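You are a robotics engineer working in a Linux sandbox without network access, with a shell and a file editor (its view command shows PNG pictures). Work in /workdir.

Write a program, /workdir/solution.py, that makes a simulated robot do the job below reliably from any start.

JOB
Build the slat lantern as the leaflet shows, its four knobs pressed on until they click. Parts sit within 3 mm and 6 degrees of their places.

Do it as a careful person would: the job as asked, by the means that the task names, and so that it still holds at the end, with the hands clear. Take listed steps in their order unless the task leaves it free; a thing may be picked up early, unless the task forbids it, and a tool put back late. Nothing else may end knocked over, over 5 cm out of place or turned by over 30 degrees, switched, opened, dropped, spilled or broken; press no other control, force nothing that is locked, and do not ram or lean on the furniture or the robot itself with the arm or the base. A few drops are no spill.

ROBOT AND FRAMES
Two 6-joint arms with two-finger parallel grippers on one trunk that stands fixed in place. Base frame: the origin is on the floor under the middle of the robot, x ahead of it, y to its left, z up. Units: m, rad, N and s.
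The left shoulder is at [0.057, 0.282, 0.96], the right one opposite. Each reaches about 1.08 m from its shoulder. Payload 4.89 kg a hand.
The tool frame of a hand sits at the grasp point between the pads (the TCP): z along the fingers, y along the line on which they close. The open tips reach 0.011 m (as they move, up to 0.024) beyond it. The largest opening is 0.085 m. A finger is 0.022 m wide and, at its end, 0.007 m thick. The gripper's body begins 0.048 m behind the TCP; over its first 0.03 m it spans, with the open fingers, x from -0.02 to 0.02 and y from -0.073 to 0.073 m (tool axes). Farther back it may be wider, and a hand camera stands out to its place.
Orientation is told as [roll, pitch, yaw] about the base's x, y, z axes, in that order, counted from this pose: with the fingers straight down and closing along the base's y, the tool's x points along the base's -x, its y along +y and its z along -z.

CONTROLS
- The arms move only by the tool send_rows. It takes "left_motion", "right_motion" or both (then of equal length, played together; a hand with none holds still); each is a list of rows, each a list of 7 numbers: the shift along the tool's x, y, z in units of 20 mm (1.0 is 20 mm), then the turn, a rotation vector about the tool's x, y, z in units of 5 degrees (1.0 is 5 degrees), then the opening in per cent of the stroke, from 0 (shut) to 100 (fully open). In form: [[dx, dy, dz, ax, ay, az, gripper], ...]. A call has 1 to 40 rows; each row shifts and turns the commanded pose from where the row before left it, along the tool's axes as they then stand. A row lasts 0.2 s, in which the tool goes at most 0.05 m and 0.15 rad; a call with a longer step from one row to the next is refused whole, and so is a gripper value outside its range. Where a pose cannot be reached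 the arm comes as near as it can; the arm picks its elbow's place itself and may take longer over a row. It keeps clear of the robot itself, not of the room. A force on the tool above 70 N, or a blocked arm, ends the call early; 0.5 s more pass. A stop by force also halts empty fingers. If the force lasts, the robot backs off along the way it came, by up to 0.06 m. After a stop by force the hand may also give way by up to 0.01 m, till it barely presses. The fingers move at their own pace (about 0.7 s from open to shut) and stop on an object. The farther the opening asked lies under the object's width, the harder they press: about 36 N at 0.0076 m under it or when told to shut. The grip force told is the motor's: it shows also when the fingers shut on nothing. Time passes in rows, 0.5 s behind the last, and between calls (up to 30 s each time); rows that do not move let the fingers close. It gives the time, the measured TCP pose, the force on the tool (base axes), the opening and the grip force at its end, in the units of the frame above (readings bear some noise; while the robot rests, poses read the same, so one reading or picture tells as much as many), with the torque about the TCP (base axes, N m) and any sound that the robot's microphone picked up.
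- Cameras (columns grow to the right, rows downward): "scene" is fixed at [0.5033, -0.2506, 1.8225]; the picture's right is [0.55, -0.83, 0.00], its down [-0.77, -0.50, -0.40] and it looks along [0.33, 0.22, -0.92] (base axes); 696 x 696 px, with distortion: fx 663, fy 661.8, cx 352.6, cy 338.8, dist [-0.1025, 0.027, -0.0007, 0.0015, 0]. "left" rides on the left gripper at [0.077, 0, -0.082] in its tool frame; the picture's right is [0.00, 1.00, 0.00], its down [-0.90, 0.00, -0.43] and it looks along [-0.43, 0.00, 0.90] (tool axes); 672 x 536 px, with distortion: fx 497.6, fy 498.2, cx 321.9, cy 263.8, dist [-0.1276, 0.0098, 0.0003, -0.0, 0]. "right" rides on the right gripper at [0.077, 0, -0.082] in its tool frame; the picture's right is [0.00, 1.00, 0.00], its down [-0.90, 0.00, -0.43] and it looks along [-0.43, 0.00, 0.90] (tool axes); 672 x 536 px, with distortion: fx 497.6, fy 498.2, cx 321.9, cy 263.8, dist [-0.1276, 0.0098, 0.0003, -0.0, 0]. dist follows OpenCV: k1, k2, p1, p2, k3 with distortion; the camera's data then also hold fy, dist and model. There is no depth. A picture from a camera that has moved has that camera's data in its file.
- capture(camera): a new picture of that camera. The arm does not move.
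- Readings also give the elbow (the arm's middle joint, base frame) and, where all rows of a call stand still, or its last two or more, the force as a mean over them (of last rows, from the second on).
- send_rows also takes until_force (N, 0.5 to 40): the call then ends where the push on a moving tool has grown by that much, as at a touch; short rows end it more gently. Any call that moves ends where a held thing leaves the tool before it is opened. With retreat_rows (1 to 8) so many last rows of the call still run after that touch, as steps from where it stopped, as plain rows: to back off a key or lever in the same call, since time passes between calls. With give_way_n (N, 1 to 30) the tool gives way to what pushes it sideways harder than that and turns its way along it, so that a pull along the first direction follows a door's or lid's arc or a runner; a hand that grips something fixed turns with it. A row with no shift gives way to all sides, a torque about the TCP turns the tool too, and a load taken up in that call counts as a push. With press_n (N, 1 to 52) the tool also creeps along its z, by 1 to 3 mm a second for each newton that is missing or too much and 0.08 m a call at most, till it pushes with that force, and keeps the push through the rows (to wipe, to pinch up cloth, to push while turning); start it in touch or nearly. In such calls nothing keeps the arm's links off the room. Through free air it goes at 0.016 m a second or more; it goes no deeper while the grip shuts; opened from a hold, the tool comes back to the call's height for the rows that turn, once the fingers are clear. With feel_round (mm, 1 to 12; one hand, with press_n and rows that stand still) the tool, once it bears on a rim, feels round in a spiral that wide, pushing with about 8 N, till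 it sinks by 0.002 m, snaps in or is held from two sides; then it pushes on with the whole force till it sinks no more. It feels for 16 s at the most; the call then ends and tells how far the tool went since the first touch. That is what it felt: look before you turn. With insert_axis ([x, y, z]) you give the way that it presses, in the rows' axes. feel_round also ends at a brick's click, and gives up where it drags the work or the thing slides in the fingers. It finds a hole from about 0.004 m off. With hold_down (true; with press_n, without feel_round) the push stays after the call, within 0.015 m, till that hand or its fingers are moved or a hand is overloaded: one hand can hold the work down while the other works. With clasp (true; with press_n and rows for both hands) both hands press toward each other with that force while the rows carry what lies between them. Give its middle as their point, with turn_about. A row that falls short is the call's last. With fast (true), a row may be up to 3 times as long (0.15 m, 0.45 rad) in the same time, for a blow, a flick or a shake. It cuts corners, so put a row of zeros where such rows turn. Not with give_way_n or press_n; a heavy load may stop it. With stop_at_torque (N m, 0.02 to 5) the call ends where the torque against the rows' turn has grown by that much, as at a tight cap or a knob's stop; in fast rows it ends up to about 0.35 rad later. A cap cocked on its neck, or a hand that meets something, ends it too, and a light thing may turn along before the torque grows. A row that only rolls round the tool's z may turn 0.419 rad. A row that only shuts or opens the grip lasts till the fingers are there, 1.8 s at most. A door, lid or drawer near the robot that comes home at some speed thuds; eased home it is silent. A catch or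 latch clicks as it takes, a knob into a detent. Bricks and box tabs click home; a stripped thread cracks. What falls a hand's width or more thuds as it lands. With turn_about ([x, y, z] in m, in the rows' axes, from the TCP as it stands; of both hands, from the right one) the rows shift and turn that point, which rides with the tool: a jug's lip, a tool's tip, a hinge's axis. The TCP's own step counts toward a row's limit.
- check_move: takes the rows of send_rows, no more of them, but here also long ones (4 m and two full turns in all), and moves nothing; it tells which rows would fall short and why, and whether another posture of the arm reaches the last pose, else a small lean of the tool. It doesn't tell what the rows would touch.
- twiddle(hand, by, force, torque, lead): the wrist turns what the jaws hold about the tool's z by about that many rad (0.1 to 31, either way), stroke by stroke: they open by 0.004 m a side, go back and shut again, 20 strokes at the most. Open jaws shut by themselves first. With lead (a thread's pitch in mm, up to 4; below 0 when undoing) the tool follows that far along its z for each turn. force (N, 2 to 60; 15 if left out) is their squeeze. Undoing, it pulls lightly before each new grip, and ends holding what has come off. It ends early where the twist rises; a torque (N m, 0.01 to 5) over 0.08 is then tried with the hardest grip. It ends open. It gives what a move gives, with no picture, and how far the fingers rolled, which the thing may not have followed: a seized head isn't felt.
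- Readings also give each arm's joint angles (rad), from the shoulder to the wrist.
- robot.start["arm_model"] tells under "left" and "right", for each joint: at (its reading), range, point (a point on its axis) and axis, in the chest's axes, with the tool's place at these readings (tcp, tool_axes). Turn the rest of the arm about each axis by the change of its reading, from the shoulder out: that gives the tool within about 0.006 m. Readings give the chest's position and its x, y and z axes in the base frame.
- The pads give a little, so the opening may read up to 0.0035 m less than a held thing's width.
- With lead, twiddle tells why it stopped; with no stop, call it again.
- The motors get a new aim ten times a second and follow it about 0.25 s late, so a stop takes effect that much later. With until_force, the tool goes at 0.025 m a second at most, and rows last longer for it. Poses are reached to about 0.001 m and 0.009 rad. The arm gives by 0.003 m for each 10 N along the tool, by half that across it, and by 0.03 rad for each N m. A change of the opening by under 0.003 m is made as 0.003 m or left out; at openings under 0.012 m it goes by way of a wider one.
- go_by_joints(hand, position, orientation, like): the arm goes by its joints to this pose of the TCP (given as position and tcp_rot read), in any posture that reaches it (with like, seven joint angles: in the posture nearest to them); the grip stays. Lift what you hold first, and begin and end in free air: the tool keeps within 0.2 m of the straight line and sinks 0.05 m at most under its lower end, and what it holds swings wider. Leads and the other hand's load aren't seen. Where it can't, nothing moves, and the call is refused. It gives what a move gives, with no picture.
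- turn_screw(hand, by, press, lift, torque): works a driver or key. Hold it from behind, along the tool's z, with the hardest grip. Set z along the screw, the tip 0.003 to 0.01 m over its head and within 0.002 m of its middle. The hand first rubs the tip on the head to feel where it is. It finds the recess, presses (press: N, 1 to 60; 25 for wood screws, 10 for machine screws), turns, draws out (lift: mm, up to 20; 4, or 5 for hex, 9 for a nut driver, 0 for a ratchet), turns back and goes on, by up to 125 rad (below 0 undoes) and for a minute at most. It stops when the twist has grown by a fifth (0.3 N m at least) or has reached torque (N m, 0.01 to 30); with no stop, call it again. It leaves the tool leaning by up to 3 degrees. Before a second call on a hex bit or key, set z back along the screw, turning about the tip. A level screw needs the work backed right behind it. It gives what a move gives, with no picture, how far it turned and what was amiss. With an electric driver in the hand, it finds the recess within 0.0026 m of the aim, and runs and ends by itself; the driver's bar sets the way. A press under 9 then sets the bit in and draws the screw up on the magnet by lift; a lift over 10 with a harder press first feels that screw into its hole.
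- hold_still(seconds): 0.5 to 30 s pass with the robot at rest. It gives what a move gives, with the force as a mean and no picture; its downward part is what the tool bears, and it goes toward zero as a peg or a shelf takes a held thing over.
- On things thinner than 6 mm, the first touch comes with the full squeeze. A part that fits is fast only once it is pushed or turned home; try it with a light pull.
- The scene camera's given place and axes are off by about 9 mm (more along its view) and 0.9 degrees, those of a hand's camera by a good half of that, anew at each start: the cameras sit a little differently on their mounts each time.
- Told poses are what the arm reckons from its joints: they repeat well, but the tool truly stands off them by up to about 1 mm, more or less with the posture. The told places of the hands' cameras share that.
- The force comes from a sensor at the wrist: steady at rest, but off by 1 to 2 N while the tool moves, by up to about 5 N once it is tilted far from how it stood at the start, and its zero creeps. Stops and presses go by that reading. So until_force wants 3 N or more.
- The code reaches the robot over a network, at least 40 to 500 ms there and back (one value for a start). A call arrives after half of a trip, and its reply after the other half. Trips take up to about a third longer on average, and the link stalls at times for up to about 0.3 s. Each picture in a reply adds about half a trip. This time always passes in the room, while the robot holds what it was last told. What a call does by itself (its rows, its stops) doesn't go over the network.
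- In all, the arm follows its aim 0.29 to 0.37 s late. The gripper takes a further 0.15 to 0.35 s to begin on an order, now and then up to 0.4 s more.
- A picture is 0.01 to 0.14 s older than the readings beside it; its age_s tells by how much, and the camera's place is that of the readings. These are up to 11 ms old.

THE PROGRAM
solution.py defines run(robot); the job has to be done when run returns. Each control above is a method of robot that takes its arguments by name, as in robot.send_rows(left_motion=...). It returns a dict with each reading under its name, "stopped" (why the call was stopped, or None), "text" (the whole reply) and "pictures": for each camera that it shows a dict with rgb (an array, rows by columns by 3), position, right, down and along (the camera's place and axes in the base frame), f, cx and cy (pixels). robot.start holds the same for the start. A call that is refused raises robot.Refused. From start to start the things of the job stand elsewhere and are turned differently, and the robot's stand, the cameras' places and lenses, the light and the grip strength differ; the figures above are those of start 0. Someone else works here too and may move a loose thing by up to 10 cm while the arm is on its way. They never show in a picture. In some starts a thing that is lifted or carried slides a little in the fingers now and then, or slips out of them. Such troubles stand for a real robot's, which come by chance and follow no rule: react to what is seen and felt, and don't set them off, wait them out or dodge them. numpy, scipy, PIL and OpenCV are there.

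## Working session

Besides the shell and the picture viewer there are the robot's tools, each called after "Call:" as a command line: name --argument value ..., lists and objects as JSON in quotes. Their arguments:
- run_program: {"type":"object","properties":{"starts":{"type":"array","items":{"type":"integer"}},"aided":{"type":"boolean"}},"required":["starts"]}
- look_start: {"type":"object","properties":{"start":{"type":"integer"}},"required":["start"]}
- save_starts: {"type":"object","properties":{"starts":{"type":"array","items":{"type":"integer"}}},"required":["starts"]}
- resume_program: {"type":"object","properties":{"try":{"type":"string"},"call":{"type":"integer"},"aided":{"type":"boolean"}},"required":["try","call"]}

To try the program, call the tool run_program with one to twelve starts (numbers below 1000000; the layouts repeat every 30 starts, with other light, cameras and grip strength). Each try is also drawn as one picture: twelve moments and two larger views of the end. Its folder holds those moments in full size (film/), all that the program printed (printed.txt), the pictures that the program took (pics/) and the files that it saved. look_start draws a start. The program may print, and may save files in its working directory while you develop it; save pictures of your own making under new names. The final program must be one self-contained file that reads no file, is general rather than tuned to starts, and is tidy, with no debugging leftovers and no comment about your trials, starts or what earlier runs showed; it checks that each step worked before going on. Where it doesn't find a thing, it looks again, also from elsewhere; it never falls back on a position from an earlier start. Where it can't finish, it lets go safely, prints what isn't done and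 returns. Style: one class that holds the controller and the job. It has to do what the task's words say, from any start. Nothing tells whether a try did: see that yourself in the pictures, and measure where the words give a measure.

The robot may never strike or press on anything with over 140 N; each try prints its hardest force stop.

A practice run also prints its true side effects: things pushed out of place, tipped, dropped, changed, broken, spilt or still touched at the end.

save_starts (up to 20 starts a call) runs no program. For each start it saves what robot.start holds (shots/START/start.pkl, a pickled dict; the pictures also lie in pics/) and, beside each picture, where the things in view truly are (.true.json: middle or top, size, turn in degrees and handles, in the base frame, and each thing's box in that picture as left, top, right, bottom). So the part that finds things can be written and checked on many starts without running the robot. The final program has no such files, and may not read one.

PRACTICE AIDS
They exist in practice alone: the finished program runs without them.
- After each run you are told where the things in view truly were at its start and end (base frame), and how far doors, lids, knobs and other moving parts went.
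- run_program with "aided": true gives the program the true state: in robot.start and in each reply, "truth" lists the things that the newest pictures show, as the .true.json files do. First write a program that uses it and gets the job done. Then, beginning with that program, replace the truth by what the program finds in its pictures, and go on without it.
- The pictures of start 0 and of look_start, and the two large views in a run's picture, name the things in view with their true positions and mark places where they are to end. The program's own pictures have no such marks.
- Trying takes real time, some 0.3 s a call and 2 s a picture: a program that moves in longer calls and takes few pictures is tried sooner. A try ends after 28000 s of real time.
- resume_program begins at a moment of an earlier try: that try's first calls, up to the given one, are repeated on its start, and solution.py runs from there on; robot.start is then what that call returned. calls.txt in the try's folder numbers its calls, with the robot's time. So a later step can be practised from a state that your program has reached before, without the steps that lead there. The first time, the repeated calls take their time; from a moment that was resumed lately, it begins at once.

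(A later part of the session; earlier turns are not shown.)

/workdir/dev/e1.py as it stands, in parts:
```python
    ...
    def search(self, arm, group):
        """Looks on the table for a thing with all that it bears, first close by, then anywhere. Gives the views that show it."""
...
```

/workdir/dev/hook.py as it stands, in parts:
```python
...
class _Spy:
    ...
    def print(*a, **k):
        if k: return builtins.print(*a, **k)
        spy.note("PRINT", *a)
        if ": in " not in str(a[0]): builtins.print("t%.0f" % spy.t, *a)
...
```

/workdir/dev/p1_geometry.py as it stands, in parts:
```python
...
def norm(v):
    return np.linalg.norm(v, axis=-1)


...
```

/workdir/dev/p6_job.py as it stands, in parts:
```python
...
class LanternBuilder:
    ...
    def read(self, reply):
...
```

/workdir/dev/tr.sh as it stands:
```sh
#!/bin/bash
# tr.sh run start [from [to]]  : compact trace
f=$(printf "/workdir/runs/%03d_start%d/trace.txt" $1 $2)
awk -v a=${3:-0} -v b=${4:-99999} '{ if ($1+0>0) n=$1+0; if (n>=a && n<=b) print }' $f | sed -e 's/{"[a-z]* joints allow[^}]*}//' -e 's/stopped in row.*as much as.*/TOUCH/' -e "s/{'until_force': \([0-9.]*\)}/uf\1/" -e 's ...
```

Call:
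run_program --starts '[44,66,57,41,40,42,64,62,50,48]'

```text
start 44: the program ran to its end; ended at 1281 s after 721 calls; force stops 0; side effects: none; picture: runs/015_start44/film.png
truly, at the start (base frame, m): lantern base middle [0.81, -0.059, 0.754], turned -84.0 degrees; candle dish middle [0.646, -0.213, 0.75], turned -31.0 degrees; pillar candle middle [0.802, -0.31, 0.775], turned -11.0 degrees; corner post middle [0.871, -0.205, 0.83], turned -89.0 degrees; corner post middle [0.747, -0.207, 0.83], turned 1.0 degrees; door post middle [0.933, -0.205, 0.83], turned -89.0 degrees; door post middle [0.809, -0.206, 0.83], turned 91.0 degrees; red slat middle [0.862, 0.106, 0.765], turned -92.0 degrees; red slat middle [0.738, 0.11, 0.765], turned -92.0 degrees; red slat middle [0.955, 0.103, 0.765], turned -92.0 degrees; yellow slat middle [0.8, 0.108, 0.765], turned -92.0 degrees; yellow slat middle [0.986, 0.102, 0.765], turned -92.0 degrees; yellow slat middle [0.893, 0.105, 0.765], turned -92.0 degrees; teal slat middle [0.769, 0.109, 0.765], turned -92.0 degrees; teal slat middle [0.924, 0.104, 0.765], turned -92.0 degrees; teal slat middle [0.831, 0.107, 0.765], turned -92.0 degrees
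truly, at the end (base frame, m): lantern base middle [0.699, -0.061, 0.754], turned -82.0 degrees; candle dish middle [0.699, -0.061, 0.773], turned -8.0 degrees; pillar candle middle [0.699, -0.061, 0.803], turned 13.0 degrees; corner post middle [0.746, 0.002, 0.832], turned -172.0 degrees; corner post middle [0.762, -0.107, 0.832], turned 99.0 degrees; door post middle [0.637, -0.014, 0.832], turned 8.0 degrees; door post middle [0.653, -0.123, 0.832], turned 8.0 degrees; red slat middle [0.754, -0.053, 0.787], turned -82.0 degrees; red slat middle [0.707, -0.115, 0.787], turned -172.0 degrees; red slat middle [0.691, -0.006, 0.787], turned 8.0 degrees; yellow slat middle [0.707, -0.115, 0.826], turned -171.0 degrees; yellow slat middle [0.691, -0.006, 0.826], turned 8.0 degrees; yellow slat middle [0.754, -0.052, 0.826], turned -81.0 degrees; teal slat middle [0.708, -0.115, 0.865], turned 9.0 degrees; teal slat middle [0.753, -0.053, 0.865], turned -81.0 degrees; lantern top middle [0.699, -0.06, 0.917], turned 99.0 degrees
t1113 the knob has slipped out of the fingers
t1113 looking for the knob
t1280 The lantern is built.
end t1280 calls 721 pics 182 cpu 71

start 66: the program ran to its end; ended at 1026 s after 660 calls; force stops 0; side effects: none; picture: runs/015_start66/film.png
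truly, at the start (base frame, m): lantern base middle [0.895, -0.064, 0.754], turned -17.0 degrees; candle dish middle [0.967, -0.311, 0.75], turned 35.0 degrees; pillar candle middle [0.743, -0.097, 0.775], turned 48.0 degrees; corner post middle [0.841, -0.214, 0.83], turned -86.0 degrees; corner post middle [0.717, -0.222, 0.83], turned 4.0 degrees; door post middle [0.903, -0.209, 0.83], turned -86.0 degrees; door post middle [0.779, -0.218, 0.83], turned 94.0 degrees; red slat middle [0.803, 0.143, 0.765], turned -78.0 degrees; red slat middle [0.681, 0.116, 0.765], turned -78.0 degrees; red slat middle [0.893, 0.162, 0.765], turned -78.0 degrees; yellow slat middle [0.742, 0.129, 0.765], turned -78.0 degrees; yellow slat middle [0.924, 0.169, 0.765], turned -78.0 degrees; yellow slat middle [0.833, 0.149, 0.765], turned -78.0 degrees; teal slat middle [0.712, 0.123, 0.765], turned -78.0 degrees; teal slat middle [0.863, 0.156, 0.765], turned -78.0 degrees; teal slat middle [0.772, 0.136, 0.765], turned -78.0 degrees
truly, at the end (base frame, m): lantern base middle [0.715, -0.043, 0.754], turned -27.0 degrees; pillar candle middle [0.714, -0.043, 0.803], turned 50.0 degrees; corner post middle [0.789, -0.019, 0.832], turned 153.0 degrees; corner post middle [0.739, -0.117, 0.832], turned 64.0 degrees; door post middle [0.691, 0.031, 0.832], turned -27.0 degrees; door post middle [0.641, -0.067, 0.832], turned -27.0 degrees; red slat middle [0.764, -0.068, 0.787], turned -117.0 degrees; red slat middle [0.689, -0.092, 0.787], turned -27.0 degrees; red slat middle [0.74, 0.005, 0.787], turned -27.0 degrees; yellow slat middle [0.69, -0.092, 0.826], turned -27.0 degrees; yellow slat middle [0.74, 0.006, 0.826], turned -27.0 degrees; yellow slat middle [0.764,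 -0.068, 0.826], turned -117.0 degrees; teal slat middle [0.69, -0.092, 0.865], turned -27.0 degrees; teal slat middle [0.74, 0.006, 0.865], turned -27.0 degrees; teal slat middle [0.764, -0.068, 0.865], turned -117.0 degrees; lantern top middle [0.715, -0.043, 0.917], turned -117.0 degrees
t112 looking for the base
t1026 The lantern is built.
end t1026 calls 660 pics 164 cpu 59

start 57: the program ran to its end; ended at 1237 s after 771 calls; force stops 0; side effects: none; picture: runs/015_start57/film.png
truly, at the start (base frame, m): lantern base middle [0.865, 0.004, 0.754], turned 89.0 degrees; candle dish middle [0.706, 0.085, 0.75], turned 60.0 degrees; pillar candle middle [1.031, -0.362, 0.775], turned 120.0 degrees; corner post middle [0.847, -0.163, 0.83], turned -88.0 degrees; corner post middle [0.724, -0.167, 0.83], turned 2.0 degrees; door post middle [0.909, -0.161, 0.83], turned -88.0 degrees; door post middle [0.786, -0.165, 0.83], turned 92.0 degrees; red slat middle [0.82, 0.22, 0.765], turned -81.0 degrees; red slat middle [0.698, 0.2, 0.765], turned -81.0 degrees; red slat middle [0.912, 0.235, 0.765], turned -81.0 degrees; yellow slat middle [0.759, 0.21, 0.765], turned -81.0 degrees; yellow slat middle [0.942, 0.241, 0.765], turned -81.0 degrees; yellow slat middle [0.85, 0.225, 0.765], turned -81.0 degrees; teal slat middle [0.728, 0.205, 0.765], turned -81.0 degrees; teal slat middle [0.881, 0.23, 0.765], turned -81.0 degrees; teal slat middle [0.789, 0.215, 0.765], turned -81.0 degrees
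truly, at the end (base frame, m): lantern base middle [0.727, -0.014, 0.754], turned 81.0 degrees; candle dish middle [0.726, -0.015, 0.773], turned 56.0 degrees; pillar candle middle [0.726, -0.016, 0.803], turned 141.0 degrees; corner post middle [0.663, -0.06, 0.832], turned -8.0 degrees; corner post middle [0.772, -0.077, 0.832], turned 81.0 degrees; door post middle [0.79, 0.031, 0.832], turned -99.0 degrees; door post middle [0.681, 0.049, 0.832], turned -99.0 degrees; red slat middle [0.718, -0.069, 0.787], turned -9.0 degrees; red slat middle [0.672, -0.006, 0.787], turned -99.0 degrees; red slat middle [0.781, -0.023, 0.787], turned -99.0 degrees; yellow slat middle [0.672, -0.005, 0.826], turned -99.0 degrees; yellow slat middle [0.781, -0.023, 0.826], turned -99.0 degrees; yellow slat middle [0.718, -0.069, 0.826], turned -9.0 degrees; teal slat middle [0.781, -0.023, 0.865], turned -99.0 degrees; teal slat middle [0.718, -0.069, 0.865], turned -9.0 degrees; lantern top middle [0.726, -0.014, 0.917], turned 171.0 degrees
t133 the dish has slipped out of the fingers
t133 looking for the dish
t1035 the knob has slipped out of the fingers
t1035 looking for the knob
t1119 the knob has slipped out of the fingers
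t1119 looking for the knob
t1237 The lantern is built.
end t1237 calls 771 pics 199 cpu 79

start 41: the program ran to its end; ended at 1494 s after 810 calls; force stops 0; side effects: none; picture: runs/015_start41/film.png
truly, at the start (base frame, m): lantern base middle [0.775, 0.076, 0.754], turned -175.0 degrees; candle dish middle [0.79, -0.222, 0.75], turned -71.0 degrees; pillar candle middle [0.671, -0.198, 0.775], turned 33.0 degrees; corner post middle [0.89, -0.115, 0.83], turned -84.0 degrees; corner post middle [0.767, -0.127, 0.83], turned 6.0 degrees; door post middle [0.952, -0.109, 0.83], turned -84.0 degrees; door post middle [0.829, -0.121, 0.83], turned 96.0 degrees; red slat middle [0.878, 0.251, 0.765], turned -91.0 degrees; red slat middle [0.754, 0.252, 0.765], turned -91.0 degrees; red slat middle [0.971, 0.249, 0.765], turned -91.0 degrees; yellow slat middle [0.816, 0.251, 0.765], turned -91.0 degrees; yellow slat middle [1.002, 0.249, 0.765], turned -91.0 degrees; yellow slat middle [0.909, 0.25, 0.765], turned -91.0 degrees; teal slat middle [0.785, 0.252, 0.765], turned -91.0 degrees; teal slat middle [0.94, 0.25, 0.765], turned -91.0 degrees; teal slat middle [0.847, 0.251, 0.765], turned -91.0 degrees
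truly, at the end (base frame, m): lantern base middle [0.707, 0.027, 0.754], turned -175.0 degrees; candle dish middle [0.707, 0.027, 0.773], turned -66.0 degrees; pillar candle middle [0.707, 0.027, 0.803], turned 39.0 degrees; corner post middle [0.657, -0.033, 0.832], turned 4.0 degrees; corner post middle [0.767, -0.023, 0.832], turned 95.0 degrees; red slat middle [0.712, -0.028, 0.787], turned 5.0 degrees; red slat middle [0.652, 0.021, 0.787], turned -85.0 degrees; red slat middle [0.762, 0.031, 0.787], turned -85.0 degrees; yellow slat middle [0.762, 0.032, 0.826], turned -85.0 degrees; yellow slat middle [0.712, -0.028, 0.826], turned 5.0 degrees; teal slat middle [0.762, 0.032, 0.865], turned -85.0 degrees; teal slat middle [0.712, -0.028, 0.865], turned 5.0 degrees; lantern top middle [0.707, 0.027, 0.917], turned -175.0 degrees; post knob middle [0.657, -0.033, 0.912], turned 170.0 degrees; post knob middle [0.648, 0.077, 0.912], turned -120.0 degrees; post knob middle [0.757, 0.086, 0.912], turned -24.0 degrees
t1494 The lantern is built.
end t1494 calls 810 pics 195 cpu 59

start 40: the program ran to its end; ended at 1288 s after 655 calls; force stops 0; side effects: none; picture: runs/015_start40/film.png
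truly, at the start (base frame, m): lantern base middle [0.776, -0.046, 0.754], turned -118.0 degrees; candle dish middle [0.757, -0.377, 0.75], turned 68.0 degrees; pillar candle middle [0.986, -0.104, 0.775], turned -71.0 degrees; corner post middle [0.81, -0.215, 0.83], turned -90.0 degrees; corner post middle [0.686, -0.215, 0.83], turned 0.0 degrees; door post middle [0.872, -0.216, 0.83], turned -90.0 degrees; door post middle [0.748, -0.215, 0.83], turned 90.0 degrees; red slat middle [0.826, 0.186, 0.765], turned -89.0 degrees; red slat middle [0.702, 0.183, 0.765], turned -89.0 degrees; red slat middle [0.919, 0.188, 0.765], turned -89.0 degrees; yellow slat middle [0.764, 0.184, 0.765], turned -89.0 degrees; yellow slat middle [0.95, 0.188, 0.765], turned -89.0 degrees; yellow slat middle [0.857, 0.186, 0.765], turned -89.0 degrees; teal slat middle [0.733, 0.184, 0.765], turned -89.0 degrees; teal slat middle [0.888, 0.187, 0.765], turned -89.0 degrees; teal slat middle [0.795, 0.185, 0.765], turned -89.0 degrees
truly, at the end (base frame, m): lantern base middle [0.724, -0.008, 0.754], turned -119.0 degrees; candle dish middle [0.723, -0.008, 0.773], turned 99.0 degrees; pillar candle middle [0.723, -0.008, 0.803], turned -70.0 degrees; corner post middle [0.799, 0.014, 0.832], turned 151.0 degrees; corner post middle [0.746, -0.083, 0.832], turned 61.0 degrees; door post middle [0.703, 0.067, 0.832], turned -28.0 degrees; door post middle [0.649, -0.03, 0.832], turned -29.0 degrees; red slat middle [0.772, -0.035, 0.787], turned 61.0 degrees; red slat middle [0.698, -0.057, 0.787], turned -29.0 degrees; red slat middle [0.75, 0.04, 0.787], turned -29.0 degrees; yellow slat middle [0.697, -0.057, 0.826], turned -29.0 degrees; yellow slat middle [0.751, 0.041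, 0.826], turned -29.0 degrees; yellow slat middle [0.772, -0.034, 0.826], turned -119.0 degrees; teal slat middle [0.698, -0.057, 0.865], turned -29.0 degrees; teal slat middle [0.751, 0.04, 0.865], turned -29.0 degrees; teal slat middle [0.773, -0.034, 0.865], turned -119.0 degrees
t1287 The lantern is built.
end t1287 calls 655 pics 162 cpu 67

start 42: the program ran to its end; ended at 621 s after 380 calls; force stops 0; side effects: none; picture: runs/015_start42/film.png
truly, at the start (base frame, m): lantern base middle [0.743, -0.063, 0.754], turned 85.0 degrees; candle dish middle [0.922, -0.15, 0.75], turned 122.0 degrees; pillar candle middle [0.734, -0.568, 0.775], turned -63.0 degrees; corner post middle [0.857, -0.31, 0.83], turned -110.0 degrees; corner post middle [0.741, -0.267, 0.83], turned -20.0 degrees; door post middle [0.916, -0.331, 0.83], turned -110.0 degrees; door post middle [0.799, -0.288, 0.83], turned 70.0 degrees; red slat middle [0.782, 0.128, 0.765], turned -93.0 degrees; red slat middle [0.659, 0.133, 0.765], turned -93.0 degrees; red slat middle [0.875, 0.123, 0.765], turned -93.0 degrees; yellow slat middle [0.72, 0.13, 0.765], turned -93.0 degrees; yellow slat middle [0.906, 0.122, 0.765], turned -93.0 degrees; yellow slat middle [0.813, 0.126, 0.765], turned -93.0 degrees; teal slat middle [0.689, 0.132, 0.765], turned -93.0 degrees; teal slat middle [0.844, 0.125, 0.765], turned -93.0 degrees; teal slat middle [0.751, 0.129, 0.765], turned -93.0 degrees
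truly, at the end (base frame, m): lantern base middle [0.702, -0.055, 0.754], turned 84.0 degrees; candle dish middle [0.701, -0.055, 0.773], turned 130.0 degrees; pillar candle middle [0.7, -0.055, 0.803], turned -10.0 degrees; corner post middle [0.762, -0.006, 0.832], turned 174.0 degrees; corner post middle [0.75, -0.115, 0.832], turned 84.0 degrees; door post middle [0.652, 0.006, 0.832], turned -6.0 degrees; door post middle [0.641, -0.103, 0.832], turned -6.0 degrees; red slat middle [0.756, -0.06, 0.787], turned -96.0 degrees; red slat middle [0.695, -0.109, 0.787], turned 174.0 degrees; red slat middle [0.707, 0.001, 0.787], turned -6.0 degrees; yellow slat middle [0.726, 0.127, 0.77], turned -91.0 degrees; yellow slat middle [0.707, 0.0, 0.826], turned -6.0 degrees; yellow slat middle [0.756, -0.06, 0.826], turned -96.0 degrees; teal slat middle [0.691, 0.132, 0.765], turned -93.0 degrees; teal slat middle [0.846, 0.125, 0.765], turned -93.0 degrees; teal slat middle [0.753, 0.129, 0.765], turned -93.0 degrees
t566 the yellow slat has slipped out of the fingers
t566 looking for the yellow slat
t576 the yellow slat is out of reach
t576 the yellow slat is out of reach
t597 the yellow slat is out of reach
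t615 CRASH ['bring', 'persist', '<lambda>', 'carry', 'bring_nearer', 'set_aside']
t615 Stopped: the yellow slat is out of reach
t620 Not done: teal slat, teal slat, yellow slat, teal slat, frame, knob, knob's click, knob, knob's click, knob, knob's click, knob, knob's click
end t620 calls 380 pics 104 cpu 41

start 64: the program ran to its end; ended at 1163 s after 757 calls; force stops 0; side effects: none; picture: runs/015_start64/film.png
truly, at the start (base frame, m): lantern base middle [0.82, 0.022, 0.754], turned -89.0 degrees; candle dish middle [0.681, 0.02, 0.75], turned 144.0 degrees; pillar candle middle [0.983, 0.063, 0.775], turned -127.0 degrees; corner post middle [0.877, -0.112, 0.83], turned -86.0 degrees; corner post middle [0.753, -0.122, 0.83], turned 4.0 degrees; door post middle [0.939, -0.108, 0.83], turned -86.0 degrees; door post middle [0.815, -0.117, 0.83], turned 94.0 degrees; red slat middle [0.874, 0.234, 0.765], turned -103.0 degrees; red slat middle [0.754, 0.261, 0.765], turned -103.0 degrees; red slat middle [0.965, 0.213, 0.765], turned -103.0 degrees; yellow slat middle [0.814, 0.247, 0.765], turned -103.0 degrees; yellow slat middle [0.995, 0.206, 0.765], turned -103.0 degrees; yellow slat middle [0.905, 0.227, 0.765], turned -103.0 degrees; teal slat middle [0.784, 0.254, 0.765], turned -103.0 degrees; teal slat middle [0.935, 0.22, 0.765], turned -103.0 degrees; teal slat middle [0.844, 0.241, 0.765], turned -103.0 degrees
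truly, at the end (base frame, m): lantern base middle [0.709, 0.013, 0.754], turned -90.0 degrees; candle dish middle [0.708, 0.013, 0.773], turned 143.0 degrees; pillar candle middle [0.707, 0.013, 0.803], turned -127.0 degrees; corner post middle [0.654, -0.042, 0.832], turned -1.0 degrees; corner post middle [0.763, -0.043, 0.832], turned 89.0 degrees; door post middle [0.764, 0.067, 0.832], turned -90.0 degrees; door post middle [0.655, 0.068, 0.832], turned -89.0 degrees; red slat middle [0.708, -0.042, 0.787], turned 179.0 degrees; red slat middle [0.654, 0.013, 0.787], turned 89.0 degrees; red slat middle [0.763, 0.012, 0.787], turned 90.0 degrees; yellow slat middle [0.655, 0.014, 0.826], turned 90.0 degrees; yellow slat middle [0.764, 0.012, 0.826], turned 90.0 degrees; yellow slat middle [0.709, -0.042, 0.826], turned 179.0 degrees; teal slat middle [0.764, 0.012, 0.865], turned 90.0 degrees; teal slat middle [0.708, -0.043, 0.865], turned 179.0 degrees; lantern top middle [0.709, 0.013, 0.917], turned 180.0 degrees
t1163 The lantern is built.
end t1163 calls 757 pics 179 cpu 66

start 62: the program ran to its end; ended at 1149 s after 665 calls; force stops 0; side effects: none; picture: runs/015_start62/film.png
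truly, at the start (base frame, m): lantern base middle [0.893, -0.127, 0.754], turned 44.0 degrees; candle dish middle [0.932, -0.587, 0.75], turned -48.0 degrees; pillar candle middle [0.758, -0.459, 0.775], turned 142.0 degrees; corner post middle [0.856, -0.305, 0.83], turned -90.0 degrees; corner post middle [0.732, -0.305, 0.83], turned 0.0 degrees; door post middle [0.918, -0.305, 0.83], turned -90.0 degrees; door post middle [0.794, -0.305, 0.83], turned 90.0 degrees; red slat middle [0.883, 0.083, 0.765], turned -89.0 degrees; red slat middle [0.759, 0.081, 0.765], turned -89.0 degrees; red slat middle [0.976, 0.085, 0.765], turned -89.0 degrees; yellow slat middle [0.821, 0.082, 0.765], turned -89.0 degrees; yellow slat middle [1.007, 0.085, 0.765], turned -89.0 degrees; yellow slat middle [0.914, 0.084, 0.765], turned -89.0 degrees; teal slat middle [0.79, 0.081, 0.765], turned -89.0 degrees; teal slat middle [0.945, 0.084, 0.765], turned -89.0 degrees; teal slat middle [0.852, 0.082, 0.765], turned -89.0 degrees
truly, at the end (base frame, m): lantern base middle [0.675, -0.057, 0.754], turned 87.0 degrees; candle dish middle [0.675, -0.057, 0.773], turned 23.0 degrees; pillar candle middle [0.675, -0.057, 0.803], turned -146.0 degrees; corner post middle [0.733, -0.005, 0.832], turned 177.0 degrees; corner post middle [0.727, -0.115, 0.832], turned 87.0 degrees; door post middle [0.623, 0.001, 0.832], turned -2.0 degrees; door post middle [0.617, -0.109, 0.832], turned -3.0 degrees; red slat middle [0.731, -0.06, 0.787], turned -93.0 degrees; red slat middle [0.673, -0.112, 0.787], turned -3.0 degrees; red slat middle [0.678, -0.002, 0.787], turned -3.0 degrees; yellow slat middle [0.672, -0.112, 0.826], turned -3.0 degrees; yellow slat middle [0.679, -0.002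, 0.826], turned -3.0 degrees; yellow slat middle [0.73, -0.06, 0.826], turned -93.0 degrees; teal slat middle [0.672, -0.112, 0.865], turned -3.0 degrees; teal slat middle [0.73, -0.06, 0.865], turned -93.0 degrees; lantern top middle [0.675, -0.057, 0.917], turned 87.0 degrees
t387 looking for the base
t1149 The lantern is built.
end t1149 calls 665 pics 170 cpu 67

start 50: the program ran to its end; ended at 1178 s after 716 calls; force stops 0; side effects: none; picture: runs/015_start50/film.png
truly, at the start (base frame, m): lantern base middle [0.942, -0.029, 0.754], turned 89.0 degrees; candle dish middle [0.797, 0.081, 0.75], turned 0.0 degrees; pillar candle middle [0.751, -0.337, 0.775], turned 23.0 degrees; corner post middle [0.912, -0.177, 0.83], turned -100.0 degrees; corner post middle [0.79, -0.155, 0.83], turned -10.0 degrees; door post middle [0.973, -0.188, 0.83], turned -100.0 degrees; door post middle [0.851, -0.166, 0.83], turned 80.0 degrees; red slat middle [0.777, 0.205, 0.765], turned -94.0 degrees; red slat middle [0.653, 0.214, 0.765], turned -94.0 degrees; red slat middle [0.869, 0.198, 0.765], turned -94.0 degrees; yellow slat middle [0.715, 0.209, 0.765], turned -94.0 degrees; yellow slat middle [0.9, 0.196, 0.765], turned -94.0 degrees; yellow slat middle [0.808, 0.203, 0.765], turned -94.0 degrees; teal slat middle [0.684, 0.212, 0.765], turned -94.0 degrees; teal slat middle [0.838, 0.2, 0.765], turned -94.0 degrees; teal slat middle [0.746, 0.207, 0.765], turned -94.0 degrees
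truly, at the end (base frame, m): lantern base middle [0.726, -0.013, 0.754], turned 96.0 degrees; candle dish middle [0.725, -0.013, 0.773], turned -10.0 degrees; pillar candle middle [0.726, -0.012, 0.803], turned 43.0 degrees; corner post middle [0.677, -0.074, 0.832], turned 5.0 degrees; corner post middle [0.787, -0.062, 0.832], turned 96.0 degrees; door post middle [0.774, 0.048, 0.832], turned -84.0 degrees; door post middle [0.665, 0.035, 0.832], turned -83.0 degrees; red slat middle [0.732, -0.068, 0.787], turned 6.0 degrees; red slat middle [0.671, -0.019, 0.787], turned -84.0 degrees; yellow slat middle [0.672, -0.019, 0.826], turned -84.0 degrees; yellow slat middle [0.732, -0.068, 0.826], turned 7.0 degrees; teal slat middle [0.672, -0.02, 0.865], turned -84.0 degrees; teal slat middle [0.781, -0.007, 0.865], turned -84.0 degrees; teal slat middle [0.732, -0.068, 0.865], turned 6.0 degrees; lantern top middle [0.726, -0.013, 0.917], turned -174.0 degrees; post knob middle [0.774, 0.048, 0.912], turned 55.0 degrees
t1178 The lantern is built.
end t1178 calls 716 pics 178 cpu 63

start 48: the program ran to its end; ended at 1145 s after 689 calls; force stops 0; side effects: none; picture: runs/015_start48/film.png
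truly, at the start (base frame, m): lantern base middle [0.854, 0.082, 0.754], turned 93.0 degrees; candle dish middle [1.041, -0.225, 0.75], turned -32.0 degrees; pillar candle middle [0.87, -0.214, 0.775], turned -58.0 degrees; corner post middle [0.906, -0.105, 0.83], turned -90.0 degrees; corner post middle [0.782, -0.105, 0.83], turned 0.0 degrees; door post middle [0.968, -0.105, 0.83], turned -90.0 degrees; door post middle [0.844, -0.105, 0.83], turned 90.0 degrees; red slat middle [0.832, 0.271, 0.765], turned -100.0 degrees; red slat middle [0.71, 0.293, 0.765], turned -100.0 degrees; red slat middle [0.924, 0.255, 0.765], turned -100.0 degrees; yellow slat middle [0.771, 0.282, 0.765], turned -100.0 degrees; yellow slat middle [0.955, 0.25, 0.765], turned -100.0 degrees; yellow slat middle [0.863, 0.266, 0.765], turned -100.0 degrees; teal slat middle [0.741, 0.287, 0.765], turned -100.0 degrees; teal slat middle [0.894, 0.261, 0.765], turned -100.0 degrees; teal slat middle [0.802, 0.277, 0.765], turned -100.0 degrees
truly, at the end (base frame, m): lantern base middle [0.755, 0.013, 0.754], turned 94.0 degrees; candle dish middle [0.755, 0.013, 0.773], turned -28.0 degrees; pillar candle middle [0.755, 0.013, 0.803], turned -39.0 degrees; corner post middle [0.704, -0.045, 0.832], turned 4.0 degrees; corner post middle [0.813, -0.038, 0.832], turned 94.0 degrees; door post middle [0.806, 0.072, 0.832], turned -86.0 degrees; door post middle [0.697, 0.065, 0.832], turned -86.0 degrees; red slat middle [0.758, -0.041, 0.787], turned -176.0 degrees; red slat middle [0.7, 0.01, 0.787], turned 93.0 degrees; red slat middle [0.81, 0.017, 0.787], turned 94.0 degrees; yellow slat middle [0.7, 0.01, 0.826], turned 93.0 degrees; yellow slat middle [0.81, 0.017, 0.826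], turned 94.0 degrees; yellow slat middle [0.759, -0.042, 0.826], turned -176.0 degrees; teal slat middle [0.81, 0.017, 0.865], turned 93.0 degrees; teal slat middle [0.758, -0.041, 0.865], turned -176.0 degrees; lantern top middle [0.755, 0.014, 0.917], turned -176.0 degrees
t1145 The lantern is built.
end t1145 calls 689 pics 169 cpu 61
```

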